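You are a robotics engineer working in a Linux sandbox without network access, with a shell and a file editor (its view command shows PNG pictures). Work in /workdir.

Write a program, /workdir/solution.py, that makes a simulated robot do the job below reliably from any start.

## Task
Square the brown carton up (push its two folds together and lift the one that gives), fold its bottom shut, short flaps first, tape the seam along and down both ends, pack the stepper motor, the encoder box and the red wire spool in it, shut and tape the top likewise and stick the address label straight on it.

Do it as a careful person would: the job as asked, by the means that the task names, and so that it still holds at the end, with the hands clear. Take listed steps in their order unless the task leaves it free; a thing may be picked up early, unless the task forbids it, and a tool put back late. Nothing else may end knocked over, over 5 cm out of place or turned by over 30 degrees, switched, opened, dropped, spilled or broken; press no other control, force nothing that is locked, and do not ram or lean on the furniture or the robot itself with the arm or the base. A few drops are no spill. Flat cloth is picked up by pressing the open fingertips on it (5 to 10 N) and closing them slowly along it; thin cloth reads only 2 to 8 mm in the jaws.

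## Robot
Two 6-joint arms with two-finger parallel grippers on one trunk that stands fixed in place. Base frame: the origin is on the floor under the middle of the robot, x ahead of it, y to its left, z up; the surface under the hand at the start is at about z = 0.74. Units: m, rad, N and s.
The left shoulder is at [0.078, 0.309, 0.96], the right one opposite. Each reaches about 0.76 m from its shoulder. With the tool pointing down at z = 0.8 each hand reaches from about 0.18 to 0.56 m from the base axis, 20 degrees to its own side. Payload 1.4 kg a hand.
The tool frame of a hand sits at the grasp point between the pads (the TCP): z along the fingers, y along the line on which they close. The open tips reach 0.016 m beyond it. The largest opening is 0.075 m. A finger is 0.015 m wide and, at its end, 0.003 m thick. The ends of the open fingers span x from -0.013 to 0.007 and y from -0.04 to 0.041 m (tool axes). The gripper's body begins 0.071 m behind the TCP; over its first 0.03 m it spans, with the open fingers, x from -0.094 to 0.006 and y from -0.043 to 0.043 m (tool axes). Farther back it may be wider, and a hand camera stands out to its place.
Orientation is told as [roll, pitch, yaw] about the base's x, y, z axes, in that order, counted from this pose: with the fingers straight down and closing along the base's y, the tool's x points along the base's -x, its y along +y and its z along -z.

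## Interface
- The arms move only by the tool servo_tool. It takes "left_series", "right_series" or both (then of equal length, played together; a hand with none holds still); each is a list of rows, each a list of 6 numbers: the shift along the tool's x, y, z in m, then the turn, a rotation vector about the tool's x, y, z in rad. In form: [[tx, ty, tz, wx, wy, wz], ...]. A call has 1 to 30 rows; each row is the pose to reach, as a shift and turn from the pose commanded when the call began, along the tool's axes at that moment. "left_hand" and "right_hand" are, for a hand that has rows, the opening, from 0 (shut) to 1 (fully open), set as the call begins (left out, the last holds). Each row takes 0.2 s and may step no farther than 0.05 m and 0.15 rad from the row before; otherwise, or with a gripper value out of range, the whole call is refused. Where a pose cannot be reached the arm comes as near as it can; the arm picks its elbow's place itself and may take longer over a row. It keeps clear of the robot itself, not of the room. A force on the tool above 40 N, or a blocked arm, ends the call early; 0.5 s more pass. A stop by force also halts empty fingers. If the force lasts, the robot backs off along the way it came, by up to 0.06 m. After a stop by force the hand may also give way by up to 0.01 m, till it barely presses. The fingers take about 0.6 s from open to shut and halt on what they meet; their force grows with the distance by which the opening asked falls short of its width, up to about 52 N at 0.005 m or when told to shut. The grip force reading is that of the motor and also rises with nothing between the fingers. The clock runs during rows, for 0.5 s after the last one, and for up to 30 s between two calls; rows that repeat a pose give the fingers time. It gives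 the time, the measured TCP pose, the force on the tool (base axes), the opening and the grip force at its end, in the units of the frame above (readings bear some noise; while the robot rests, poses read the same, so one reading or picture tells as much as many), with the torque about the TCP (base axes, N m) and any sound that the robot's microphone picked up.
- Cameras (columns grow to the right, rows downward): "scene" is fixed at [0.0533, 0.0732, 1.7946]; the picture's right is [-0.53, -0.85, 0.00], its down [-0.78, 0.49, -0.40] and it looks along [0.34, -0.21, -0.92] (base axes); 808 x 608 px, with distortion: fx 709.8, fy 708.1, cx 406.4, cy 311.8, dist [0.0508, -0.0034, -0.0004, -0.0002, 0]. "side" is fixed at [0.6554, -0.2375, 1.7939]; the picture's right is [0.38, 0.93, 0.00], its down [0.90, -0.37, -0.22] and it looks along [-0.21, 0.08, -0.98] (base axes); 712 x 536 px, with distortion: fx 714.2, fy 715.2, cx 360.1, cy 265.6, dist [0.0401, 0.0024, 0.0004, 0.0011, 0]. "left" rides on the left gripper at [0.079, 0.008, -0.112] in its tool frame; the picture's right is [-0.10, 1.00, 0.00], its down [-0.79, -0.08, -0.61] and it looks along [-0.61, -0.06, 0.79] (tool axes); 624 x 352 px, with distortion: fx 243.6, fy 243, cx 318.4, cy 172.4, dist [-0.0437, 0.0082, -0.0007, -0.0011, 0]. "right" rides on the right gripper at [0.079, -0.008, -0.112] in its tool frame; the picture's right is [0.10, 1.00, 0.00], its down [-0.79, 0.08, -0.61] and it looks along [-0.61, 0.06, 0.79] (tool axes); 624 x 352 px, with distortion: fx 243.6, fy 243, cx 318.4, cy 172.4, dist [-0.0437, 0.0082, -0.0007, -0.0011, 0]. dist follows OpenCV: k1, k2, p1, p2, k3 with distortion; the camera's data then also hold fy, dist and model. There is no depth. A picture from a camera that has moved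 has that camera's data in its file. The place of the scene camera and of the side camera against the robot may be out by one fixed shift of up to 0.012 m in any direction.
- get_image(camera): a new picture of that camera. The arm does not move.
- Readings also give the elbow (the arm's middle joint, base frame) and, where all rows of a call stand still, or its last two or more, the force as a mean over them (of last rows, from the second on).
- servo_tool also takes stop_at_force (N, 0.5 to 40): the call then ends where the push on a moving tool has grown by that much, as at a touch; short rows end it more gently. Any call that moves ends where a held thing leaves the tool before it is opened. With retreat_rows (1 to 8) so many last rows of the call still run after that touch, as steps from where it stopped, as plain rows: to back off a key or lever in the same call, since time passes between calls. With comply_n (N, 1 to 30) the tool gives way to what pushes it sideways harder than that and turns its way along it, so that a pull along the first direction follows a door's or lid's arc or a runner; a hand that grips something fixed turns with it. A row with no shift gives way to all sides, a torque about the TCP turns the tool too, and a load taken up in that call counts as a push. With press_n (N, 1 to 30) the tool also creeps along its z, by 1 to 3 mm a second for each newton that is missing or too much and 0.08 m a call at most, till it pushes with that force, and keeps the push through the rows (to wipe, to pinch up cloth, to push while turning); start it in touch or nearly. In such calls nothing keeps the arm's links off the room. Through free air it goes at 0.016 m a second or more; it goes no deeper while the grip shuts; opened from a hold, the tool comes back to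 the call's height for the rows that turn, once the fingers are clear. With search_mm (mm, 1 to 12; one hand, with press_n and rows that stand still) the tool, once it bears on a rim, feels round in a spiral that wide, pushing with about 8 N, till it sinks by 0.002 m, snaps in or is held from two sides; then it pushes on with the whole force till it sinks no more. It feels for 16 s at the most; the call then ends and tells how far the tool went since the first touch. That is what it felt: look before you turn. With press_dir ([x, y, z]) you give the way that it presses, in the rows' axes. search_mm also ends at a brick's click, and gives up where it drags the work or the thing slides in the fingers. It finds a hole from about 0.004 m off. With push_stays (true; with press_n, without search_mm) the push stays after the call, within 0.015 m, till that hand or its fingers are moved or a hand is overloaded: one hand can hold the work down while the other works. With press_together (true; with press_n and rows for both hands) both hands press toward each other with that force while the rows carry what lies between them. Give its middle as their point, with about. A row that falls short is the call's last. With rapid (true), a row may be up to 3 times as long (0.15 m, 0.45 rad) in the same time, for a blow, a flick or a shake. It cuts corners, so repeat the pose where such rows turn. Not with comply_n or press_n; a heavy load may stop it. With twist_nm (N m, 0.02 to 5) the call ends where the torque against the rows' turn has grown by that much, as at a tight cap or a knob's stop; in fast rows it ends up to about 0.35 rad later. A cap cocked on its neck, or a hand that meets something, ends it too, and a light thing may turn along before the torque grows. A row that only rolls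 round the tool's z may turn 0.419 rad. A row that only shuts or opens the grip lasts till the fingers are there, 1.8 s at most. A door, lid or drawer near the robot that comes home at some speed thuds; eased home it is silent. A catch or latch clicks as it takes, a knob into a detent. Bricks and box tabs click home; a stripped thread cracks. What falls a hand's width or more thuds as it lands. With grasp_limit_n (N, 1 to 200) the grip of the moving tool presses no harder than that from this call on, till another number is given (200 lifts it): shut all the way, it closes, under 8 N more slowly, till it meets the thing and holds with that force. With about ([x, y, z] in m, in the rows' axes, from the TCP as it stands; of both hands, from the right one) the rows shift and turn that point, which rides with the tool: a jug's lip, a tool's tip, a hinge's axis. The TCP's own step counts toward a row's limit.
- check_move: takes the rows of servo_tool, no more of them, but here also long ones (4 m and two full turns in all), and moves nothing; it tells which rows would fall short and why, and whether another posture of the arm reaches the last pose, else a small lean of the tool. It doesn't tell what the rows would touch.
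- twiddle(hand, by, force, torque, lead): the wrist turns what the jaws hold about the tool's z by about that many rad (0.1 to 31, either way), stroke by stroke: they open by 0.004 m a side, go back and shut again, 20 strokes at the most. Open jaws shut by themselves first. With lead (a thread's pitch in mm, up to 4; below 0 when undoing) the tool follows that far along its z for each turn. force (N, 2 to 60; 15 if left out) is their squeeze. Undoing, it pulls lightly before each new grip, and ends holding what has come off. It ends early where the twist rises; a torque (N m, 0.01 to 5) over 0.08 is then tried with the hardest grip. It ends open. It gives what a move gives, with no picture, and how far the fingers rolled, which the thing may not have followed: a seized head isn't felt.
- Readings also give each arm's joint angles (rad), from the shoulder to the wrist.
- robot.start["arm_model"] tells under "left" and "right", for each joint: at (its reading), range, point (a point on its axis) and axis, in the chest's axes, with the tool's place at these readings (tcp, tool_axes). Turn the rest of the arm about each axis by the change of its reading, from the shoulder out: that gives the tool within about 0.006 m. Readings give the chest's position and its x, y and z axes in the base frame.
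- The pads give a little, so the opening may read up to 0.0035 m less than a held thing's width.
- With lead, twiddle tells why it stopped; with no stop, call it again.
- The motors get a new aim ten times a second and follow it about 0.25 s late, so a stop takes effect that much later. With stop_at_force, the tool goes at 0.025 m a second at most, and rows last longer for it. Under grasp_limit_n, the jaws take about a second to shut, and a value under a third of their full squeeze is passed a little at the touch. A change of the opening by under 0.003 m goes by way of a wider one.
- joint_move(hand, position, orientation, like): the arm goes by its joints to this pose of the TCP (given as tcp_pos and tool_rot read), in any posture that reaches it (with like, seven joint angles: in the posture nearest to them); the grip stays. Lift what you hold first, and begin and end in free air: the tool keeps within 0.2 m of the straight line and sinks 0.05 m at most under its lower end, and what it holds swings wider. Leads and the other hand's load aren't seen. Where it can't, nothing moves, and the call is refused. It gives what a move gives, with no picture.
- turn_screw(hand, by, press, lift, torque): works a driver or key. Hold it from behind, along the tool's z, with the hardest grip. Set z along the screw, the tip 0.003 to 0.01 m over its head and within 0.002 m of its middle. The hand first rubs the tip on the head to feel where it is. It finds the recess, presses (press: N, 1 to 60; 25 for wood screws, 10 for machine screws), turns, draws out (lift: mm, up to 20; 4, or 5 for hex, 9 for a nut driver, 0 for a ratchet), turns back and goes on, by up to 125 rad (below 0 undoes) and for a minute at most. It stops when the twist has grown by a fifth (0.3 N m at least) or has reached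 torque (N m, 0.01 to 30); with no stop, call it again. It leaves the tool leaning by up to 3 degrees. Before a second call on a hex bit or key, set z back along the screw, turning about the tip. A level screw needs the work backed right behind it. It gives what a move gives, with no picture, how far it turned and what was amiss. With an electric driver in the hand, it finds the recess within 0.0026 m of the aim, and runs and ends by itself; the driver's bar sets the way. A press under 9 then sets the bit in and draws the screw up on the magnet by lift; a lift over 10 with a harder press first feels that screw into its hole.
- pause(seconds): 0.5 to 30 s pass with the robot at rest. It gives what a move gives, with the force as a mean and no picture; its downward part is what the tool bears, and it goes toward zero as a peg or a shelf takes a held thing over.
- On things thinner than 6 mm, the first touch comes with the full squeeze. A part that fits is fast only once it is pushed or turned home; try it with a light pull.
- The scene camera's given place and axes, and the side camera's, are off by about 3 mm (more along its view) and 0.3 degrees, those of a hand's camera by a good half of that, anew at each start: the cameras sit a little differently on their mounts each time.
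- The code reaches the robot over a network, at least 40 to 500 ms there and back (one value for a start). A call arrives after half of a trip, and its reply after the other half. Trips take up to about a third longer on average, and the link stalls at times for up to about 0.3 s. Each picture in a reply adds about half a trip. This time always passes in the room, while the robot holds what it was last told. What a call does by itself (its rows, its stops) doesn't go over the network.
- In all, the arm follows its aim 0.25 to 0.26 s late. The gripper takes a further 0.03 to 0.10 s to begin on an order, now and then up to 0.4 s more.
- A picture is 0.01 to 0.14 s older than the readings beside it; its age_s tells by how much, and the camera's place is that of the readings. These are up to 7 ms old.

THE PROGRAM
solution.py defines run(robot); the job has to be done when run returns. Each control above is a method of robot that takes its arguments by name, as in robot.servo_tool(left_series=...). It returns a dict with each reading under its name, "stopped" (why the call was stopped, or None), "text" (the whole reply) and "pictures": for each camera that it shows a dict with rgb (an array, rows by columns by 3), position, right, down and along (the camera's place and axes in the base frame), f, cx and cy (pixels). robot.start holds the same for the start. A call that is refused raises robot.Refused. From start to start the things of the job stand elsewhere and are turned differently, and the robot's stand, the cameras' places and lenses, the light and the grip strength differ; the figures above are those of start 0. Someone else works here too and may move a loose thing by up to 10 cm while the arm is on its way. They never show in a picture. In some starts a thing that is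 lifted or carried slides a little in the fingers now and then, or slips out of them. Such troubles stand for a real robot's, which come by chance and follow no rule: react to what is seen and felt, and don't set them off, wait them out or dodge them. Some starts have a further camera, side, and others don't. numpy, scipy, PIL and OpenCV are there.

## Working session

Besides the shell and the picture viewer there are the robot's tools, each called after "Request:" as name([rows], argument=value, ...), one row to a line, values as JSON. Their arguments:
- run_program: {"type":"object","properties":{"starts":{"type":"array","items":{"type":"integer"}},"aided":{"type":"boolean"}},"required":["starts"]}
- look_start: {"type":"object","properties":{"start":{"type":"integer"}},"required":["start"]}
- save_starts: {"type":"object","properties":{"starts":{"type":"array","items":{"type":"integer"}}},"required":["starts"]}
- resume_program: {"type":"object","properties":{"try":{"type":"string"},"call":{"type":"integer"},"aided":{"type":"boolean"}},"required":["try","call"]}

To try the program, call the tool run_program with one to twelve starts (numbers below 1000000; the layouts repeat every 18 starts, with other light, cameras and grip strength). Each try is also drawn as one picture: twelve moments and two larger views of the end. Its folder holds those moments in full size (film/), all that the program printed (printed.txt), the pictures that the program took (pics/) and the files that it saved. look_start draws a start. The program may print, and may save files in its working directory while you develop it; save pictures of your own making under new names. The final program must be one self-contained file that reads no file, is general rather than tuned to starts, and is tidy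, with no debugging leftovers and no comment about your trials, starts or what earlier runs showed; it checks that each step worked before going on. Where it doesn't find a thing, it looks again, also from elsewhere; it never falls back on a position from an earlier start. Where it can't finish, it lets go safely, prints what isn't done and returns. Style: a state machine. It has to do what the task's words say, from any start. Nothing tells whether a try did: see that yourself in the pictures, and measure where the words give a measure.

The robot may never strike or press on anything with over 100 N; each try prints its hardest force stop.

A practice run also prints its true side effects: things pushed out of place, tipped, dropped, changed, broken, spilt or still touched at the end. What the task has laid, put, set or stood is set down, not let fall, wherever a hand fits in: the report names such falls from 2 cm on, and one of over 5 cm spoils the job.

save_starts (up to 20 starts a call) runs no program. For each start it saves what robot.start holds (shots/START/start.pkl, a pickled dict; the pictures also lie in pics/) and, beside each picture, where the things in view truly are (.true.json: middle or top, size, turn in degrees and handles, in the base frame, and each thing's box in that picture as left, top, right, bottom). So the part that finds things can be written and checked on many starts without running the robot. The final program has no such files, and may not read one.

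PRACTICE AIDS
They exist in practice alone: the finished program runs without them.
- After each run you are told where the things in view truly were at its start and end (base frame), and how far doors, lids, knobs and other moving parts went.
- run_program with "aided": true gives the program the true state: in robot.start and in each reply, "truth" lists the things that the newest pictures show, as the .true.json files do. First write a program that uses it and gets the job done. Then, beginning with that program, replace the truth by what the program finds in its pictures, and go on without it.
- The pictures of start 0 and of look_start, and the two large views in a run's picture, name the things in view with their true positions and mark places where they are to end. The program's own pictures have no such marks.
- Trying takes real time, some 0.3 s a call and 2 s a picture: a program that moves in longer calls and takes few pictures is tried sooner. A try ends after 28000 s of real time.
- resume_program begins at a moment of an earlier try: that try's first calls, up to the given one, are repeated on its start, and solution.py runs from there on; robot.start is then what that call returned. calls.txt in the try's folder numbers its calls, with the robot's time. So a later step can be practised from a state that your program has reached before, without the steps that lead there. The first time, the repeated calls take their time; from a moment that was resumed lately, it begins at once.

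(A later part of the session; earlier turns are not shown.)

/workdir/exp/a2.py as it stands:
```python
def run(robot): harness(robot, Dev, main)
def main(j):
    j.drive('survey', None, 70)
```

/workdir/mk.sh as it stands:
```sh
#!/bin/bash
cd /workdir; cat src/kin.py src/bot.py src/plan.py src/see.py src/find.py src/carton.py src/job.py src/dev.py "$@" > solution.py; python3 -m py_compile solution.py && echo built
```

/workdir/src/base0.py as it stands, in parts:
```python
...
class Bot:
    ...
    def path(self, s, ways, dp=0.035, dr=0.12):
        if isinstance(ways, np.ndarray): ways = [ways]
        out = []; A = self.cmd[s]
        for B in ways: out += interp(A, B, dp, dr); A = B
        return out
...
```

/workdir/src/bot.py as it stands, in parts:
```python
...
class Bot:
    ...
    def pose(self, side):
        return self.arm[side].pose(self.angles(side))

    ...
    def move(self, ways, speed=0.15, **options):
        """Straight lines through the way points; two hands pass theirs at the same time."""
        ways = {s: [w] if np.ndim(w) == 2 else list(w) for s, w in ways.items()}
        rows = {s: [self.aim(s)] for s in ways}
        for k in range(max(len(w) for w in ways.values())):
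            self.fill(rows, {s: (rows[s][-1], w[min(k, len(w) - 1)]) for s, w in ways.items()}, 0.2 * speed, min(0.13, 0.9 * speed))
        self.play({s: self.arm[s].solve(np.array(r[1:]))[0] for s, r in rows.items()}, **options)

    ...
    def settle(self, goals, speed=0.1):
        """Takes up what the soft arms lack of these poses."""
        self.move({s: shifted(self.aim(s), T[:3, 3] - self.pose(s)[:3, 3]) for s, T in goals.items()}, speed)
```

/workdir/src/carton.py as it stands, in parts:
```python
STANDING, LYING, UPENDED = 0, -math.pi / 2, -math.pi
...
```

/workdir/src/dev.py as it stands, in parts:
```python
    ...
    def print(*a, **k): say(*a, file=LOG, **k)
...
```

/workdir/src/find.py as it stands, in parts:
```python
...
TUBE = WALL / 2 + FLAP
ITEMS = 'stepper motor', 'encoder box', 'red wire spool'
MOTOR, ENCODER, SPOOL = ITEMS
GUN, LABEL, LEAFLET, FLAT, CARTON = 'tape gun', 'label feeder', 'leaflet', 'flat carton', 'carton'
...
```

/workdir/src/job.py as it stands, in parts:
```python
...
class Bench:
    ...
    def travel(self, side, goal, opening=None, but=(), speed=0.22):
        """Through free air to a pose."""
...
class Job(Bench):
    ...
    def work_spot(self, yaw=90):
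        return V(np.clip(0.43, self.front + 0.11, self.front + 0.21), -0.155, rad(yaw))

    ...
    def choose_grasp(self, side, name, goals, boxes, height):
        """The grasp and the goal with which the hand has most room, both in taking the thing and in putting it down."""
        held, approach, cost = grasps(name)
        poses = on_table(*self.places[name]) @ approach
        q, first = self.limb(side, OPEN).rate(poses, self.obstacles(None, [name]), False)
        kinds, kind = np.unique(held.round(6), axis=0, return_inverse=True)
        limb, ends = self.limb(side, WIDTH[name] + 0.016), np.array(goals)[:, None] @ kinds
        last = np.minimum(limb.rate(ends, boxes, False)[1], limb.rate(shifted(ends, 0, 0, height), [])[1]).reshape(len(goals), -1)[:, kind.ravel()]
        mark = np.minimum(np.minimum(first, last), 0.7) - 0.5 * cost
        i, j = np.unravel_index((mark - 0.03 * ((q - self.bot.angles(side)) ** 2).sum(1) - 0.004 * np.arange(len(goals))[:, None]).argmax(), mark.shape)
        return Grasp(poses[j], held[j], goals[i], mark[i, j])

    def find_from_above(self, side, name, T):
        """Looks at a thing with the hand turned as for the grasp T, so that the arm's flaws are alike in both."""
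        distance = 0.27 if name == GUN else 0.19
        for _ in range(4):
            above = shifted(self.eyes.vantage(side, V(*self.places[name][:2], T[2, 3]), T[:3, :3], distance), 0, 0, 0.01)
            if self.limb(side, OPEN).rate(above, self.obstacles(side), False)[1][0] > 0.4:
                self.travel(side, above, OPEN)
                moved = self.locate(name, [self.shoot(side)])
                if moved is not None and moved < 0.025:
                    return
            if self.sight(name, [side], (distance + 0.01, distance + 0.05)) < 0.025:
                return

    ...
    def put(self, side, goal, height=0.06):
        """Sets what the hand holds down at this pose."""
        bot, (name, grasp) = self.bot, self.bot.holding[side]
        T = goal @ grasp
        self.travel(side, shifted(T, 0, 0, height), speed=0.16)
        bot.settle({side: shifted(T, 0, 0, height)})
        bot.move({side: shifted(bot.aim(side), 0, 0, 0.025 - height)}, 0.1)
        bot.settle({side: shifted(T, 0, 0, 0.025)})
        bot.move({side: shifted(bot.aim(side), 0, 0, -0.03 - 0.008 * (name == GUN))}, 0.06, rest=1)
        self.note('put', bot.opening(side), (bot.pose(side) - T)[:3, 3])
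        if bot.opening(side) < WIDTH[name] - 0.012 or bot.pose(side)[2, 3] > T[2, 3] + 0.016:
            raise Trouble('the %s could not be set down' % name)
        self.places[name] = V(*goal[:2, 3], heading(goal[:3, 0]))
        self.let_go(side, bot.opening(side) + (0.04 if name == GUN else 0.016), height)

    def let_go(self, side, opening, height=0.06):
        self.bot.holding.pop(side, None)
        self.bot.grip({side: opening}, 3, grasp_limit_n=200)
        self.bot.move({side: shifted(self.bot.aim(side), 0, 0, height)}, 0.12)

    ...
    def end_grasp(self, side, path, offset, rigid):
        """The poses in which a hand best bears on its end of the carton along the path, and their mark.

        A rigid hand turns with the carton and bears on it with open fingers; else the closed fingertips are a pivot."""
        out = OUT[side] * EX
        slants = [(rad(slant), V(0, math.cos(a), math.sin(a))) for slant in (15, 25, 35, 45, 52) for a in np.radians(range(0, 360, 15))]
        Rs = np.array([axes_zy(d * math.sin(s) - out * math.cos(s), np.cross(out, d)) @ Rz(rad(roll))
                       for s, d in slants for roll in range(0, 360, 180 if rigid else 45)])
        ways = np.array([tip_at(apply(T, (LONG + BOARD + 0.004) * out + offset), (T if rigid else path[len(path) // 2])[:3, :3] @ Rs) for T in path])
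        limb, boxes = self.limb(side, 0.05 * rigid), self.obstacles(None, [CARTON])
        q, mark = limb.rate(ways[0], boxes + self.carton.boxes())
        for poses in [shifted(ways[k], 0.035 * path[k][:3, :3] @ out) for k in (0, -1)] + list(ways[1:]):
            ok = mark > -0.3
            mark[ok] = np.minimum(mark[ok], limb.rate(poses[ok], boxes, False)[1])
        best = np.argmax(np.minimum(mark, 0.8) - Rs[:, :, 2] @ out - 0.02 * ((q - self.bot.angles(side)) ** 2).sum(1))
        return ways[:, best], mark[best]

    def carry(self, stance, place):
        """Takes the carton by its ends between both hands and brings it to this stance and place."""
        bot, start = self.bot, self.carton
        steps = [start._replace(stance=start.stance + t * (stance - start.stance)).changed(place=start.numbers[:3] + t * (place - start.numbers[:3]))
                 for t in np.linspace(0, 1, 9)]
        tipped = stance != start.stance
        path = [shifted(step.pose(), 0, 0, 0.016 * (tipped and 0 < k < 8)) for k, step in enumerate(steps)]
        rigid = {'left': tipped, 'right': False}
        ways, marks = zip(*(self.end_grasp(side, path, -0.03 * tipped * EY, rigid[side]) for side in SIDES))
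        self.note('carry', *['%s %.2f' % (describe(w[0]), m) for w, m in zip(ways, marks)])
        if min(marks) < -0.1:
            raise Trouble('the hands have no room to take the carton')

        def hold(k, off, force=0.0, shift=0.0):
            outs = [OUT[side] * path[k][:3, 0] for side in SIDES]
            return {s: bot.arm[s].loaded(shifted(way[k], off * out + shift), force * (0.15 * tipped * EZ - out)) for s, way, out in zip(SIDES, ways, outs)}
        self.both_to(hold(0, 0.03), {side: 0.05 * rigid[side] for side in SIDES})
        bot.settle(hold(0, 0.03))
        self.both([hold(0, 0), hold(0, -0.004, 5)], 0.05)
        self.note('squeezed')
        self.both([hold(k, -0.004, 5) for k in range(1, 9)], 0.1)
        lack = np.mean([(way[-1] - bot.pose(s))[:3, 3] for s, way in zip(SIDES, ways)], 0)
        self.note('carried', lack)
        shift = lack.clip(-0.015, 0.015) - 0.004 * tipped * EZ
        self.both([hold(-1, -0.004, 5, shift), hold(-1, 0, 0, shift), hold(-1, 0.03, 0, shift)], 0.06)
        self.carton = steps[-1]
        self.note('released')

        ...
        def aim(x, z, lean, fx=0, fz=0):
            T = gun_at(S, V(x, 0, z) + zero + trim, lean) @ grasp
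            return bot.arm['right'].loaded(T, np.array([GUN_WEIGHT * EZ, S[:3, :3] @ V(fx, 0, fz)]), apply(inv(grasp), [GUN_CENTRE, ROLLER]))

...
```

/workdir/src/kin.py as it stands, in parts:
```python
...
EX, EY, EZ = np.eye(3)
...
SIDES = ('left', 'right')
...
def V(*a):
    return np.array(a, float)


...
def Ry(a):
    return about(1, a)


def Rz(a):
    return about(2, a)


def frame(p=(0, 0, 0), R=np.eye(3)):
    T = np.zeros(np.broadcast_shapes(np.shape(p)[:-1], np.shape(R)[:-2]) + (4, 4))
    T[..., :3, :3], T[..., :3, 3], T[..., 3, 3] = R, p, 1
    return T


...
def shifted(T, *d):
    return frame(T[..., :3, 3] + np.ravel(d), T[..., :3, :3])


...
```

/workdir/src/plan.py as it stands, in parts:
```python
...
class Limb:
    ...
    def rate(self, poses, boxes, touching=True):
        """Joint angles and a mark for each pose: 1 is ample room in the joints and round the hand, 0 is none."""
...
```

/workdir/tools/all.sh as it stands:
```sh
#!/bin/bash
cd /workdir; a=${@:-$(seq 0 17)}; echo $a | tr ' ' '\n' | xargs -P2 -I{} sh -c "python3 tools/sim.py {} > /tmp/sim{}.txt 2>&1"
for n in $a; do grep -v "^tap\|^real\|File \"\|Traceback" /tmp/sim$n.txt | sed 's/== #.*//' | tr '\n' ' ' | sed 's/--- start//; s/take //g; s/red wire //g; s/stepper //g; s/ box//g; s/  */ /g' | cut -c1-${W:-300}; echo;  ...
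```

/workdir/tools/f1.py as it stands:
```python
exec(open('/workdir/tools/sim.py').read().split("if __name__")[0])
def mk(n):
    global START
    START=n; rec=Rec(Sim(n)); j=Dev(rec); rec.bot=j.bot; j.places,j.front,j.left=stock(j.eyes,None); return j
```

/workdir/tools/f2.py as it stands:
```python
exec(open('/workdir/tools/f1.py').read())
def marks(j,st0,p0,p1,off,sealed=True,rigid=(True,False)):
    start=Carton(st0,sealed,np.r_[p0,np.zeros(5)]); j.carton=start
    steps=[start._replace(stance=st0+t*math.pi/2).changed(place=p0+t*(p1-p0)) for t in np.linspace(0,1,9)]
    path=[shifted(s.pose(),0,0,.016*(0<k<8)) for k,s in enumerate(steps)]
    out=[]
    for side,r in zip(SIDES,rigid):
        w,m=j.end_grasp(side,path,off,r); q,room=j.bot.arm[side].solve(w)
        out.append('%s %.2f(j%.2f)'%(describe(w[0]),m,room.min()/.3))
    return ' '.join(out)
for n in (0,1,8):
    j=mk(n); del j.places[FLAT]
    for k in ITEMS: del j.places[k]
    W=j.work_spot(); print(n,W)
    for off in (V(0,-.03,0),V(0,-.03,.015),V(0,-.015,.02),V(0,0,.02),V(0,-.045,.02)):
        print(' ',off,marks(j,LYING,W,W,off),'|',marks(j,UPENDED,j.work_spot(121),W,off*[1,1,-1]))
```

```bash
cd /workdir && python3 - <<'E'
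s=open('src/job.py').read()
def rep(a,b,n=1):
    global s
    assert s.count(a)>=1,a
    s=s.replace(a,b) if n==0 else s.replace(a,b,n)
rep("""limb.rate(shifted(ends, 0, 0, height), [])[1])""","""limb.rate(self.raised(side, ends, height), [])[1])""")
rep("""    def find_from_above(self""","""    def raised(self, side, T, height):
        \"\"\"The pose this much higher; high up the wrist can only hold the hand leaning away from the shoulder.\"\"\"
        out = T[..., :2, 3] - self.bot.arm[side].base[:2]
        Z = Rz(np.arctan2(out[..., 1], out[..., 0]))
        return frame(T[..., :3, 3] + height * EZ, Z @ Ry(-3.2 * max(height - 0.06, 0)) @ Z.swapaxes(-1, -2) @ T[..., :3, :3])

    def find_from_above(self""")
rep("""        self.travel(side, shifted(T, 0, 0, height), speed=0.16)
        bot.settle({side: shifted(T, 0, 0, height)})
        bot.move({side: shifted(bot.aim(side), 0, 0, 0.025 - height)}, 0.1)
        bot.settle({side: shifted(T, 0, 0, 0.025)})
""","""        way = [self.raised(side, T, z) for z in np.linspace(height, 0.025, 5)]
        self.travel(side, way[0], speed=0.16)
        lack = (way[0] - bot.pose(side))[:3, 3]
        bot.move({side: [shifted(pose, lack) for pose in way]}, 0.12)
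        bot.settle({side: way[-1]})
""")
rep("""        self.bot.move({side: shifted(self.bot.aim(side), 0, 0, height)}, 0.12)""","""        self.bot.move({side: [self.raised(side, self.bot.pose(side), z) for z in np.linspace(0, height, 4)[1:]]}, 0.15)""")
rep("""(T if rigid else path[len(path) // 2])[:3, :3] @ Rs) for T in path])""","""path[min(k, rigid) if rigid else 4][:3, :3] @ Rs) for k, T in enumerate(path)])""")
rep("0.05 * rigid), self","0.05 * bool(rigid)), self")
rep("{side: 0.05 * rigid[side] for side in SIDES}","{side: 0.05 * bool(rigid[side]) for side in SIDES}")
rep("rigid = {'left': tipped, 'right': False}","rigid = {'left': tipped * (6 if start.sealed else 7), 'right': 0}")
open('src/job.py','w').write(s)
E
./mk.sh exp/a2.py; python3 - <<'E'
s=open('/workdir/tools/f2.py').read().split("for n in (0,1,8)")[0]
exec(s)
for n in (0,1,8):
    j=mk(n); del j.places[FLAT]
    for k in ITEMS: del j.places[k]
    W=j.work_spot(); print(n,W)
    for off,r in ((V(0,-.03,0),7),(V(0,-.03,0),6),(V(0,-.03,.015),6),(V(0,-.02,.015),6)):
        print(' ',off,r,marks(j,LYING,W,W,off,True,(r,0)),'|',marks(j,UPENDED,j.work_spot(121),W,off,True,(r,0)),'|',marks(j,LYING,W,W,off,False,(7,0)))
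E
```

```text
built
0 [ 0.43  -0.155  1.571]
  [ 0.   -0.03  0.  ] 7 (-55 81 77) -0.11(j0.14) (76 68 57) 0.76(j1.18) | (-39 60 35) 0.78(j1.18) (79 66 -140) 0.92(j0.92) | (-71 72 47) 1.00(j1.16) (71 72 87) 0.91(j0.91)
  [ 0.   -0.03  0.  ] 6 (-58 73 64) 0.15(j0.99) (76 68 57) 0.76(j1.18) | (-48 56 18) 0.99(j1.08) (79 66 -140) 0.92(j0.92) | (-71 72 47) 1.00(j1.16) (71 72 87) 0.91(j0.91)
  [ 0.    -0.03   0.015] 6 (-68 77 62) 0.55(j0.84) (76 68 57) 0.79(j1.18) | (-48 56 18) 0.79(j1.08) (79 66 174) 0.85(j0.95) | (-71 72 47) 0.82(j1.08) (71 72 87) 0.91(j0.91)
  [ 0.    -0.02   0.015] 6 (-68 77 62) 0.57(j0.71) (76 68 57) 0.88(j1.18) | (-48 56 18) 0.78(j1.08) (79 66 -140) 0.78(j0.78) | (-76 68 32) 0.83(j0.84) (71 72 87) 0.92(j0.92)
1 [ 0.38  -0.155  1.571]
  [ 0.   -0.03  0.  ] 7 (-70 60 35) 0.41(j1.14) (79 56 71) 1.00(j1.55) | (-39 60 35) 0.66(j1.12) (79 66 -140) 0.97(j0.97) | (-76 68 32) 0.77(j0.86) (71 72 87) 0.95(j0.95)
  [ 0.   -0.03  0.  ] 6 (-70 60 35) 0.45(j1.22) (79 56 71) 1.00(j1.55) | (-48 56 18) 0.67(j1.10) (79 66 -140) 0.97(j0.97) | (-76 68 32) 0.77(j0.86) (71 72 87) 0.95(j0.95)
  [ 0.    -0.03   0.015] 6 (-70 60 35) 0.64(j1.05) (76 68 57) 0.82(j1.21) | (-59 54 0) 0.61(j0.62) (79 66 -140) 1.00(j1.03) | (-76 68 32) 0.58(j0.84) (71 72 87) 0.87(j0.95)
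  [ 0.    -0.02   0.015] 6 (-83 65 16) 0.58(j0.77) (76 68 57) 0.92(j1.23) | (-59 54 0) 0.62(j0.62) (86 60 -170) 0.79(j0.79) | (-82 77 30) 0.53(j0.76) (71 72 87) 0.85(j0.96)
8 [ 0.48  -0.155  1.571]
  [ 0.   -0.03  0.  ] 7 (-68 77 62) 0.36(j1.43) (79 56 116) 0.82(j1.05) | (-45 68 32) 0.78(j0.87) (74 73 -154) 0.89(j0.89) | (-76 82 60) 0.93(j1.07) (71 72 132) 0.90(j0.90)
  [ 0.   -0.03  0.  ] 6 (-71 72 47) 0.39(j1.36) (79 56 116) 0.82(j1.05) | (-52 65 16) 0.78(j0.85) (74 73 -154) 0.89(j0.89) | (-76 82 60) 0.93(j1.07) (71 72 132) 0.90(j0.90)
  [ 0.    -0.03   0.015] 6 (-71 72 47) 1.00(j1.36) (71 72 87) 0.90(j0.90) | (-52 65 16) 0.79(j0.87) (74 73 160) 0.78(j0.89) | (-76 82 60) 0.93(j0.98) (71 72 132) 0.90(j0.90)
  [ 0.    -0.02   0.015] 6 (-71 72 47) 1.00(j1.37) (71 72 87) 0.90(j0.90) | (-52 65 16) 0.79(j0.87) (74 73 -154) 0.88(j0.88) | (-76 82 60) 0.82(j0.88) (71 72 132) 0.90(j0.90)
```

```bash
cd /workdir && sed -i 's/self.end_grasp(side, path, -0.03 \* tipped \* EY, rigid\[side\])/self.end_grasp(side, path, tipped * V(0, -0.03, 0.014 * start.sealed), rigid[side])/' src/job.py && ./mk.sh exp/a2.py && time W=4000 tools/all.sh 0 1 8 12 | sed 's/left (-[0-9]* 59.*carry/../' | cut -c1-1500
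```

```text
built
 0 left spool (0 0 100) (0 0 16) 0.70; left encoder (-27 7 0) (63 7 0) 0.70; left (-90 29 0) 1.00; right (75 19 0) 1.00; best (-90 35 -89) 1.00; best (0 0 0) 0.97; best (-90 50 -89) 0.99; carry (-76 68 32) 0.74 (71 72 42) 0.90; .. (-75 65 -44) 0.91 (78 66 39) 1.00; gun () 1.00 0; beside (-100 59 -60) 0.96; gun () 1.00 6; label (-6 70 89) (180 70 89) 1.00; lay (-61 52 89) 1.00 1.00; rub (75 19 0) 1.00; 
 1 left spool (-111 15 0) (-28 15 0) 0.70; left encoder (0 0 121) (0 0 94) 0.70; left (-90 19 0) 1.00; right (90 19 0) 1.00; best (-90 35 -89) 1.00; best (0 0 0) 0.97; best (-90 50 -89) 0.99; carry (-83 65 16) 0.41 (71 72 42) 0.90; .. (-94 60 -35) 1.00 (89 46 69) 1.00; gun () 1.00 0; beside (-110 50 -60) 1.00; gun () 1.00 4; label (10 75 89) (-156 75 89) 1.00; lay (-33 59 97) -0.07 0.91; rub (75 19 0) 1.00; 
 8 left motor (-104 7 0) (-33 7 0) 0.70; left (-75 40 0) 1.00; right (90 19 0) 1.00; best (-90 35 -89) 1.00; best (0 0 0) 1.00; best (-90 50 -89) 0.94; carry (-68 77 62) 1.00 (71 72 42) 0.90; .. (-79 75 -60) 0.99 (78 66 39) 0.81; gun () 0.73 0; beside (-100 70 -14) 0.84; gun () 0.60 22; label (-22 75 89) (180 75 89) 1.00; lay (-61 57 89) 0.99 1.00; rub (75 19 0) 1.00; right tape gun (32 32 0) (9 32 0) 0.70; 
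 12 left spool (-101 7 0) (-138 7 0) 0.70; best (-91 35 -89) 1.00; best (0 0 1) 0.86; best (-91 50 -89) 0.99; carry (-81 79 45) 0.75 (62 66 39) 0.85; .. (-75 65 -44) 1.00 (78 66 39) 1.00; gun () 1.00 0; beside (-100 59 -60) 0.96; gun () 0.76 4; label (-15 65 -89) (144 65 -89) -0.42; lay (-103 51 -102) 1.00 0.26; rub (75 19 0) 1.00; 
real	3m24.652s
user	6m25.930s
sys	0m10.316s
```

```bash
cd /workdir && for n in 0 1 8 12; do grep -A0 "" /tmp/sim$n.txt | tr '\n' ' ' | sed 's/== #[0-9]* t=[0-9]* //g; s/red wire //g; s/stepper //g; s/ box//g; s/take //g; s/  */ /g' | grep -o "stand_up carry[^p]*pack.*pack" | cut -c1-700; tail -1 /tmp/sim$n.txt; done
```

```text
stand_up carry (-68 77 62) 0.50 (90 55 -135) 0.84;pack left motor (74 15 0) (-22 15 0) 0.70;pack left motor (-22 24 0) (-37 24 0) 0.70;pack left motor (32 48 0) (-90 48 0) 0.16;pack left encoder (0 0 116) (0 0 123) 0.70;pack left encoder (0 0 123) (0 0 123) 0.70;pack right encoder (56 40 0) (78 40 0) 0.22;pack left spool (0 0 -19) (0 0 159) 0.70;pack left spool (0 0 135) (0 0 135) 0.70;pack right spool (56 24 0) (90 24 0) 0.09;pack
real 102 s, sim 945
stand_up carry (-70 60 35) 0.44 (76 68 57) 0.82;pack left motor (0 0 -20) (0 0 117) 0.70;pack left motor (-117 48 0) (-90 48 0) 0.41;pack left encoder (0 0 94) (0 0 117) 0.70;pack left encoder (-117 7 0) (-117 7 0) 0.70;pack left encoder (-117 7 0) (-90 7 0) 0.07;pack left spool (-100 15 0) (-93 15 0) 0.70;pack left spool (-117 7 0) (-117 7 0) 0.70;pack left spool (-141 7 -180) (-114 7 -180) 0.00;pack
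real 100 s, sim 909
stand_up carry (-58 73 64) 0.13 (79 56 -153) 0.99;pack left motor (-33 15 0) (-46 15 0) 0.70;pack left motor (-46 24 0) (-46 24 0) 0.70;pack left motor (43 15 0) (-75 15 0) -0.08;pack left encoder (0 0 6) (0 0 -43) 0.70;pack left encoder (0 0 -43) (0 0 -43) 0.70;pack right encoder (43 15 0) (102 15 0) -0.10;pack left spool (-14 24 0) (19 24 0) 0.70;pack left spool (0 0 -7) (0 0 -7) 0.70;pack right spool (43 24 0) (-90 24 0) -0.00;pack
real 97 s, sim 958
stand_up carry (-68 77 62) 0.57 (71 72 87) 0.91;pack right motor (56 32 0) (148 32 0) 0.58;pack left motor (-121 48 0) (-90 48 0) 0.39;pack left encoder (5 15 0) (51 15 0) 0.55;pack left encoder (0 0 -51) (0 0 -51) 0.70;pack right encoder (51 40 0) (78 40 0) 0.22;pack left spool (-6 15 0) (3 15 0) 0.70;pack left spool (0 0 -15) (0 0 -15) 0.70;pack right spool (51 24 0) (90 24 0) 0.09;pack
real 100 s, sim 887
```

Request:
run_program(starts=[0,3,10], aided=true)

```text
start 0: the program ran to its end; ended at 242 s after 127 calls; force stops 0; side effects: none; picture: runs/038_start0/film.png
truly, at the start (base frame, m): brown carton middle [0.403, -0.182, 0.742], turned -102.0 degrees; stepper motor middle [0.262, 0.188, 0.77], turned -16.0 degrees; brown carton inside top [0.364, -0.174, 0.823], turned -102.0 degrees; encoder box middle [0.319, 0.038, 0.762], turned -28.0 degrees; red wire spool middle [0.429, 0.018, 0.759], turned 152.0 degrees; address label middle [0.541, 0.103, 0.815], turned -97.0 degrees; brown carton left bottom flap middle [0.328, -0.135, 0.748], turned to 0.0 degrees (shut 90.0, open 0.0); brown carton front bottom flap middle [0.318, -0.164, 0.742], turned to 0.0 degrees (shut 90.0, open 0.0); brown carton left wall middle [0.409, -0.152, 0.748], turned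 to 2.0 degrees (shut 90.0, open 0.0); brown carton back bottom flap middle [0.286, -0.321, 0.751], turned to 0.0 degrees (shut 90.0, open 0.0); brown carton back wall middle [0.371, -0.338, 0.751], turned to 178.0 degrees (shut 90.0, open 0.0); brown carton left top flap middle [0.49, -0.169, 0.748], turned to 0.0 degrees (shut 90.0, open 0.0); brown carton front top flap middle [0.488, -0.199, 0.742], turned to 0.0 degrees (shut 90.0, open 0.0); brown carton back top flap middle [0.455, -0.356, 0.751], turned to 0.0 degrees (shut 90.0, open 0.0); label feeder middle [0.576, 0.099, 0.777], turned -97.0 degrees; carton leaflet middle [0.723, -0.229, 0.873], turned -79.0 degrees
truly, at the end (base frame, m): brown carton middle [0.381, -0.157, 0.742], turned -89.0 degrees; stepper motor middle [0.262, 0.188, 0.77], turned -16.0 degrees; brown carton inside top [0.341, -0.157, 0.823], turned -89.0 degrees; encoder box middle [0.276, 0.117, 0.762], turned -116.0 degrees; red wire spool middle [0.352, 0.129, 0.759], turned -151.0 degrees; address label middle [0.541, 0.103, 0.815], turned -97.0 degrees; brown carton back wall middle [0.382, -0.301, 0.814], turned to 154.6 degrees (shut 90.0, open 0.0); brown carton back bottom flap middle [0.296, -0.302, 0.814], turned to 0.0 degrees (shut 90.0, open 0.0); brown carton back top flap middle [0.468, -0.3, 0.814], turned to -0.0 degrees (shut 90.0, open 0.0); brown carton right bottom flap middle [0.3, -0.341, 0.776], turned to -0.0 degrees (shut 90.0, open 0.0); brown carton right top flap middle [0.465, -0.339, 0.776], turned to -0.0 degrees (shut 90.0, open 0.0); label feeder middle [0.576, 0.099, 0.777], turned -97.0 degrees; brown carton left wall middle [0.38, -0.118, 0.78], turned to 25.4 degrees (shut 90.0, open 0.0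); brown carton left bottom flap middle [0.298, -0.119, 0.78], turned to 0.0 degrees (shut 90.0, open 0.0); brown carton front bottom flap middle [0.294, -0.158, 0.742], turned to 0.1 degrees (shut 90.0, open 0.0); brown carton left top flap middle [0.463, -0.117, 0.78], turned to -0.0 degrees (shut 90.0, open 0.0)
truly, parts that move: brown carton left bottom flap turns from 90 (shut) to 0 (open) degrees: 0 at the start, 0 to 0 on the way, 0 at the end; brown carton front bottom flap turns from 90 (shut) to 0 (open) degrees: 0 at the start, 0 to 0.1 on the way, 0.1 at the end; brown carton left wall turns from 90 (shut) to 0 (open) degrees: 2 at the start, 2 to 81.8 on the way, 25.4 at the end; brown carton back bottom flap turns from 90 (shut) to 0 (open) degrees: 0 at the start, 0 to 0 on the way, 0 at the end; brown carton back wall turns from 90 (shut) to 0 (open) degrees: 178 at the start, 98.2 to 178 on the way, 154.6 at the end; brown carton left top flap turns from 90 (shut) to 0 (open) degrees: 0 at the start, 0 to 0 on the way, -0 at the end; brown carton front top flap turns from 90 (shut) to 0 (open) degrees: 0 at the start, 0 to 0.1 on the way, 0.1 at the end; brown carton back top flap turns from 90 (shut) to 0 (open) degrees: 0 at the start, 0 to 0 on the way, -0 at the end

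start 3: the program ran to its end; ended at 236 s after 119 calls; force stops 0; side effects: none; picture: runs/038_start3/film.png
truly, at the start (base frame, m): brown carton middle [0.387, -0.095, 0.742], turned -64.0 degrees; stepper motor middle [0.44, 0.177, 0.77], turned -176.0 degrees; brown carton inside top [0.351, -0.113, 0.823], turned -64.0 degrees; encoder box middle [0.278, 0.196, 0.762], turned -15.0 degrees; red wire spool middle [0.344, 0.103, 0.759], turned -45.0 degrees; address label middle [0.588, 0.142, 0.815], turned -115.0 degrees; brown carton left bottom flap middle [0.299, -0.105, 0.748], turned to 0.0 degrees (shut 90.0, open 0.0); brown carton front bottom flap middle [0.309, -0.133, 0.742], turned to 0.0 degrees (shut 90.0, open 0.0); brown carton left wall middle [0.373, -0.068, 0.748], turned to 2.0 degrees (shut 90.0, open 0.0); brown carton left top flap middle [0.447, -0.032, 0.748], turned to 0.0 degrees (shut 90.0, open 0.0); brown carton back bottom flap middle [0.38, -0.277, 0.751], turned to 0.0 degrees (shut 90.0, open 0.0); brown carton front top flap middle [0.464, -0.057, 0.742], turned to 0.0 degrees (shut 90.0, open 0.0); brown carton back wall middle [0.458, -0.238, 0.751], turned to 178.0 degrees (shut 90.0, open 0.0); brown carton right bottom flap middle [0.397, -0.302, 0.745], turned to -0.0 degrees (shut 90.0, open 0.0); brown carton right wall middle [0.471, -0.266, 0.745], turned to 2.0 degrees (shut 90.0, open 0.0); brown carton back top flap middle [0.535, -0.2, 0.751], turned to 0.0 degrees (shut 90.0, open 0.0)
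truly, at the end (base frame, m): brown carton middle [0.351, -0.191, 0.866], turned -81.0 degrees; stepper motor middle [0.44, 0.177, 0.77], turned -176.0 degrees; brown carton inside top [0.431, -0.178, 0.906], turned -81.0 degrees; encoder box middle [0.278, 0.196, 0.762], turned -15.0 degrees; red wire spool middle [0.288, 0.092, 0.759], turned 32.0 degrees; address label middle [0.588, 0.142, 0.815], turned -115.0 degrees; brown carton left bottom flap middle [0.418, -0.106, 0.927], turned to 62.6 degrees (shut 90.0, open 0.0); brown carton left wall middle [0.414, -0.071, 0.866], turned to 87.6 degrees (shut 90.0, open 0.0); brown carton back bottom flap middle [0.514, -0.171, 0.953], turned to -1.1 degrees (shut 90.0, open 0.0); brown carton left top flap middle [0.414, -0.072, 0.784], turned to 1.4 degrees (shut 90.0, open 0.0); brown carton front bottom flap middle [0.35, -0.191, 0.953], turned to -1.3 degrees (shut 90.0, open 0.0); brown carton back wall middle [0.513, -0.171, 0.866], turned to 92.4 degrees (shut 90.0, open 0.0); brown carton right bottom flap middle [0.445, -0.252, 0.918], turned to 75.6 degrees (shut 90.0, open 0.0); brown carton right wall middle [0.45, -0.291, 0.866], turned to 87.6 degrees (shut 90.0, open 0.0); brown carton back top flap middle [0.51, -0.171, 0.78], turned to 4.8 degrees (shut 90.0, open 0.0); brown carton front top flap middle [0.351, -0.191, 0.78], turned to 0.5 degrees (shut 90.0, open 0.0)
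truly, parts that move: brown carton left bottom flap turns from 90 (shut) to 0 (open) degrees: 0 at the start, 0 to 120.1 on the way, 62.6 at the end; brown carton front bottom flap turns from 90 (shut) to 0 (open) degrees: 0 at the start, -1.3 to 0.4 on the way, -1.3 at the end; brown carton left wall turns from 90 (shut) to 0 (open) degrees: 2 at the start, 2 to 135 on the way, 87.6 at the end; brown carton left top flap turns from 90 (shut) to 0 (open) degrees: 0 at the start, 0 to 1.4 on the way, 1.4 at the end; brown carton back bottom flap turns from 90 (shut) to 0 (open) degrees: 0 at the start, -1.1 to 0 on the way, -1.1 at the end; brown carton front top flap turns from 90 (shut) to 0 (open) degrees: 0 at the start, 0 to 4.2 on the way, 0.5 at the end; brown carton back wall turns from 90 (shut) to 0 (open) degrees: 178 at the start, 45 to 178 on the way, 92.4 at the end; brown carton right bottom flap turns from 90 (shut) to 0 (open) degrees: -0 at the start, -0 to 141 on the way, 75.6 at the end
FAILED

start 10: the program ran to its end; ended at 182 s after 94 calls; force stops 0; side effects: spare stepper on the floor; spare encoder on the floor; spare wire on the floor; picture: runs/038_start10/film.png
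truly, at the start (base frame, m): brown carton middle [0.45, -0.11, 0.742], turned -90.0 degrees; stepper motor middle [0.615, 0.005, 0.77], turned -65.0 degrees; brown carton inside top [0.41, -0.11, 0.823], turned -90.0 degrees; encoder box middle [0.308, 0.22, 0.762], turned 65.0 degrees; red wire spool middle [0.505, 0.165, 0.759], turned 92.0 degrees; address label middle [0.575, 0.145, 0.815], turned -90.0 degrees; brown carton left bottom flap middle [0.368, -0.08, 0.748], turned to 0.0 degrees (shut 90.0, open 0.0); brown carton front bottom flap middle [0.364, -0.11, 0.742], turned to 0.0 degrees (shut 90.0, open 0.0); brown carton left wall middle [0.45, -0.08, 0.748], turned to 2.0 degrees (shut 90.0, open 0.0); brown carton back bottom flap middle [0.364, -0.27, 0.751], turned to 0.0 degrees (shut 90.0, open 0.0); brown carton right bottom flap middle [0.368, -0.3, 0.745], turned to -0.0 degrees (shut 90.0, open 0.0); brown carton back wall middle [0.45, -0.27, 0.751], turned to 178.0 degrees (shut 90.0, open 0.0); brown carton left top flap middle [0.532, -0.08, 0.748], turned to 0.0 degrees (shut 90.0, open 0.0); brown carton front top flap middle [0.536, -0.11, 0.742], turned to 0.0 degrees (shut 90.0, open 0.0); brown carton right wall middle [0.45, -0.3, 0.745], turned to 2.0 degrees (shut 90.0, open 0.0); brown carton back top flap middle [0.536, -0.27, 0.751], turned to 0.0 degrees (shut 90.0, open 0.0)
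truly, at the end (base frame, m): brown carton middle [0.411, 0.162, 0.742], turned -91.0 degrees; stepper motor middle [0.381, 0.398, 0.021], turned -23.0 degrees; brown carton inside top [0.372, 0.163, 0.823], turned -91.0 degrees; encoder box middle [-0.012, 0.577, 0.024], turned -34.0 degrees; red wire spool middle [0.502, 0.748, 0.019], turned 98.0 degrees; address label middle [0.575, 0.145, 0.815], turned -90.0 degrees; brown carton back wall middle [0.409, 0.003, 0.751], turned to 178.0 degrees (shut 90.0, open 0.0); brown carton right wall middle [0.408, -0.028, 0.745], turned to 2.0 degrees (shut 90.0, open 0.0); brown carton left wall middle [0.412, 0.193, 0.748], turned to 2.0 degrees (shut 90.0, open 0.0); brown carton back bottom flap middle [0.322, 0.004, 0.751], turned to 0.0 degrees (shut 90.0, open 0.0); brown carton right bottom flap middle [0.326, -0.026, 0.745], turned to -0.0 degrees (shut 90.0, open 0.0); brown carton left bottom flap middle [0.329, 0.194, 0.748], turned to 0.1 degrees (shut 90.0, open 0.0); brown carton left top flap middle [0.494, 0.191, 0.748], turned to 0.0 degrees (shut 90.0, open 0.0); brown carton back top flap middle [0.495, 0.001, 0.751], turned to -0.0 degrees (shut 90.0, open 0.0); brown carton right top flap middle [0.49, -0.029, 0.745], turned to -0.0 degrees (shut 90.0, open 0.0); brown carton front bottom flap middle [0.325, 0.164, 0.742], turned to 0.2 degrees (shut 90.0, open 0.0)
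truly, parts that move: brown carton left bottom flap turns from 90 (shut) to 0 (open) degrees: 0 at the start, 0 to 0.6 on the way, 0.1 at the end; brown carton front bottom flap turns from 90 (shut) to 0 (open) degrees: 0 at the start, 0 to 0.9 on the way, 0.2 at the end; brown carton left wall turns from 90 (shut) to 0 (open) degrees: 2 at the start, 2 to 98.4 on the way, 2 at the end; brown carton back bottom flap turns from 90 (shut) to 0 (open) degrees: 0 at the start, 0 to 0 on the way, 0 at the end; brown carton right bottom flap turns from 90 (shut) to 0 (open) degrees: -0 at the start, -0 to -0 on the way, -0 at the end; brown carton back wall turns from 90 (shut) to 0 (open) degrees: 178 at the start, 81.6 to 178 on the way, 178 at the end; brown carton left top flap turns from 90 (shut) to 0 (open) degrees: 0 at the start, 0 to 0.1 on the way, 0 at the end; brown carton front top flap turns from 90 (shut) to 0 (open) degrees: 0 at the start, 0 to 0.7 on the way, 0.3 at the end
FAILED
```

```bash
cd /workdir && cat > lg.sh <<'E'
#!/bin/bash
# lg.sh run start [from-pattern] [count]
f=$(ls -d runs/$(printf %03d $1)_start$2)/log.txt
awk -v p="${3:-survey}" '$0 ~ p {on=1} on' $f | grep -v "^#[0-9]* \(best\|left (\|right (\|dragged\|pressed\)\|File \"\|^    " | head -${4:-400} | cut -c1-${W:-170}
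E
chmod +x lg.sh; ./lg.sh 38 0 square_up 16; echo; ./lg.sh 38 3 square_up; echo; ./lg.sh 38 10 raise_fold
```

```text
== #79 t=146 square_up
#83 fit carton share 0.58 err -7,9,0 [-50   1   0   0   0]C381,-157,742 y-89 t0 rw:25 
#90 astride |l 367,-35,739 lag 4,1,-10 F -4,3,6 |r 368,-244,885 lag 0,1,1 F -1,-2,0 |C381,-157,742 y-89 t0 rw:25 
#93 alone |l 368,95,906 lag 1,0,2 F 8,1,0 |r 366,-242,871 lag 1,1,1 F 1,0,0 |C381,-157,742 y-89 t0 rw:25 
#94 over |l 368,95,906 lag 1,1,2 F 2,0,-1 |r 355,-134,811 lag 1,1,0 F -1,-2,0 |C381,-157,742 y-89 t0 rw:25 
#95 free |l 368,95,906 lag 1,1,2 F 2,0,0 |r 360,-298,936 lag 0,0,3 F 0,1,-2 |C381,-157,742 y-89 t0 rw:25 
== #95 t=174 square_up
#99 fit carton share 0.38 err -4,42,0 [-23   1   0   0   0]C381,-157,742 y-89 t0 
#99 fit carton share 0.58 err -6,18,0 [-43   1  -1   0   0]C381,-157,742 y-89 t0 
#106 astride |l 368,-32,739 lag 3,2,-11 F -3,3,5 |r 370,-240,886 lag 0,-1,0 F 1,-3,0 |C381,-157,742 y-89 t0 
#109 alone |l 369,95,907 lag 2,2,2 F 9,0,1 |r 367,-239,873 lag 1,0,0 F 1,-1,0 |C381,-157,742 y-89 t0 
#110 over |l 368,95,906 lag 3,2,3 F 2,0,0 |r 356,-133,811 lag 2,1,-1 F -1,0,0 |C381,-157,742 y-89 t0 
#111 free |l 368,96,906 lag 3,2,3 F 1,-1,-2 |r 361,-296,935 lag 1,0,3 F -1,2,-2 |C381,-157,742 y-89 t0 
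== #111 t=209 square_up
#115 fit carton share 0.42 err -4,43,0 [-22   1  -1   0   0]C381,-157,742 y-89 t0 
#115 fit carton share 0.59 err -6,19,0 [-42   1  -1   0   0]C381,-157,742 y-89 t0 

== #65 t=128 square_up
#69 fit carton share 0.91 err -3,0,1 [-63   0   0   0   0]C423,-101,742 y-87 t0 rw:26 
#76 astride |l 407,22,738 lag 2,1,-10 F -4,3,6 |r 426,-187,897 lag -8,1,-13 F 0,0,6 |C423,-89,743 y-87 t0 rw:90 
#79 alone |l 399,152,904 lag 1,0,4 F 3,0,-1 |r 424,-174,894 lag -10,-9,-25 F 0,-1,7 |C423,-89,742 y-87 t0 rw:95 
#80 STOPPED stopped in row 7 (right hand): the held thing left the tool; the commanded pose is now the measured one
#81 over |l 399,151,903 lag 0,0,0 F 0,0,0 |r 421,-66,855 lag -21,-9,-48 F -2,-6,20 |C427,-72,742 y-86 t0 rw:135 
#82 free |l 399,151,903 lag 0,0,0 F 0,1,0 |r 410,-242,933 lag 3,2,4 F -4,4,-2 |C418,-116,742 y-86 t0 rw:82 
== #82 t=158 square_up
#86 fit carton share 0.79 err -3,3,1 [-7  0  0  0 -1]C418,-116,742 y-86 t0 rw:82 
== #86 t=162 stand_up
#86 carry (-72 68 32) 0.75 (74 72 132) 0.74 |l 373,48,977 lag 0,-1,-1 F -3,1,-1 |r 339,-203,981 lag 1,1,2 F 6,0,3 |C418,-116,742 y-86 t0 rw:82 
#90 squeezed |l 404,-14,862 lag 0,-14,13 F -4,7,3 |r 421,-242,854 lag -1,15,4 F 2,-6,-2 |C418,-115,742 y-86 t0 rw:82 
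#91 carried 2,1,-8 |l 461,-45,878 lag -6,-11,-1 F -9,6,2 |r 455,-268,869 lag 3,11,1 F -5,3,1 |C344,-126,869 y-88 t89 rw:70 
#92 released |l 462,-7,858 lag 0,0,-4 F -15,-1,2 |r 459,-305,856 lag 3,4,-3 F -7,8,3 |C345,-128,866 y-87 t90 rw:70 
== #92 t=183 fold_short
#96 fit carton share 0.84 err 1,-5,0 [-16  -5  -2   3   1]C345,-128,866 y-87 t90 rw:70 
#100 short |l 434,-103,911 lag -19,32,-49 F -2,-1,6 |r 443,-236,871 lag -6,-6,-10 F 1,1,2 |C361,-180,866 y-84 t90 ft:4 lb:86 rb:133 rw:87 
== #101 t=206 fold_long
#105 fit carton share 0.84 err 0,0,1 [-3 -2 -1  4 -1]C348,-187,866 y-80 t90 lb:44 rb:69 rw:87 
== #105 t=212 fold_short
#109 fit carton share 0.85 err 0,0,1 [-2 -2 -1  3 -1]C348,-187,866 y-80 t90 lb:44 rb:69 rw:87 
#113 short |l 421,-115,885 lag -7,22,-23 F 1,-3,4 |r 443,-252,870 lag 2,-9,-9 F -1,4,1 |C352,-191,866 y-81 t90 lb:120 rb:141 rw:87 
== #114 t=228 fold_long
#118 fit carton share 0.83 err 0,1,1 [-2 70 -2 70 -2]C351,-191,866 y-81 t90 lb:62 rb:75 rw:87 
#118 pins (-71 62 0)0.91 (92 61 15)-0.02 (92 61 89)0.01 0.949 |l 357,-43,1013 lag 0,-1,-1 F 0,2,-1 |r 342,-330,1046 lag 1,1,-3 F 4,-3,4 |C351,-191,866 y-81 t90 lb:62 rb:7
<run_path>.Trouble: a pose is out of reach

== #119 t=236 end
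real 342 s, sim 236

== #49 t=100 raise_fold
#53 down |l 413,12,742 lag -1,0,-12 F -2,3,6 |r 424,-402,741 lag -1,-1,-14 F -2,1,8 |C415,-106,742 y-89 t0 rw:2 
#56 touch 0,-1,0 -2,27,-1 |l 413,12,742 lag -1,0,-12 F -2,2,4 |r 421,-374,742 lag -2,23,2 F 2,-6,-2 |C415,-99,742 y-89 t0 rw:2 
#57 push 0.380 |l 413,9,743 lag -3,-27,4 F -2,10,5 |r 421,-371,744 lag -10,47,0 F 4,-10,0 |C416,-99,742 y-89 t0 rw:2 
#58 push 10 10 0.380 |l 413,10,743 lag -3,-28,4 F -2,10,4 |r 421,-369,769 lag -8,47,5 F -1,-9,0 |C416,-98,749 y-89 t4 rw:2 
#59 push 12 15 0.376 |l 413,8,744 lag -3,-45,17 F -1,15,3 |r 421,-366,778 lag -14,70,4 F -1,-15,1 |C416,-98,752 y-89 t5 rw:2 
#60 push 14 20 0.368 |l 413,6,745 lag -4,-63,32 F -4,19,4 |r 419,-359,790 lag -18,88,3 F 3,-20,4 |C415,-99,742 y-89 t0 rw:19 
#61 push 25 14 0.364 |l 413,8,744 lag -3,-42,14 F 9,10,2 |r 419,-348,818 lag -9,59,-3 F 2,-13,4 |C416,-99,742 y-90 t0 rw:30 
#62 push 40 10 0.353 |l 413,10,743 lag -3,-28,4 F 3,6,2 |r 420,-327,850 lag -5,40,-5 F 7,-8,4 |C416,-99,742 y-89 t0 rw:44 
#63 raised |l 414,14,741 lag -9,10,-19 F -1,0,5 |r 418,-243,881 lag 1,2,0 F 9,0,2 |C416,-100,743 y-89 t0 rw:82 
#64 free |l 414,31,789 lag -1,1,3 F 3,-1,-4 |r 423,-368,872 lag -1,1,1 F -4,1,-2 |C417,-100,742 y-89 t0 rw:26 
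== #64 t=128 square_up
#68 fit carton share 0.82 err 2,-3,0 [-63   0   0   0   0]C417,-100,742 y-89 t0 rw:26 
#75 astride |l 414,20,743 lag 2,2,-12 F -5,4,8 |r 429,-186,898 lag -15,-1,-13 F 1,-2,3 |C424,-92,743 y-85 t1 rw:94 
#78 STOPPED stopped in row 1 (right hand): the held thing left the tool; the commanded pose is now the measured one
#79 alone |l 410,151,907 lag 3,0,5 F -4,-2,-2 |r 427,-177,897 lag 0,1,2 F 0,0,0 |C422,-2,742 y-88 t0 rw:62 
#80 NOTE heard: thud, thud, thud
#80 over |l 410,152,908 lag 3,-1,5 F 0,-1,-2 |r 398,-84,803 lag 3,5,3 F -2,-1,0 |C411,160,742 y-91 t0 rw:20 
#81 free |l 410,152,908 lag 3,-1,5 F 0,0,-1 |r 405,-241,931 lag 1,-1,7 F 6,0,-2 |C411,160,742 y-91 t0 rw:20 
== #81 t=157 square_up
#85 fit carton share 0.24 err 0,-190,1 [-5  0  0  0  0]C411,160,742 y-91 t0 rw:20 
#85 fit carton share 0.54 err 1,-57,1 [-45   0   0   1   0]C411,160,742 y-91 t0 rw:20 
#92 astride |l 416,204,751 lag -2,9,-21 F -1,-1,8 |r 398,-6,873 lag 3,3,6 F -2,-2,0 |C411,162,742 y-91 t0 rw:2 
<run_path>.Trouble: a pose is out of reach

== #94 t=182 end
real 267 s, sim 182
```

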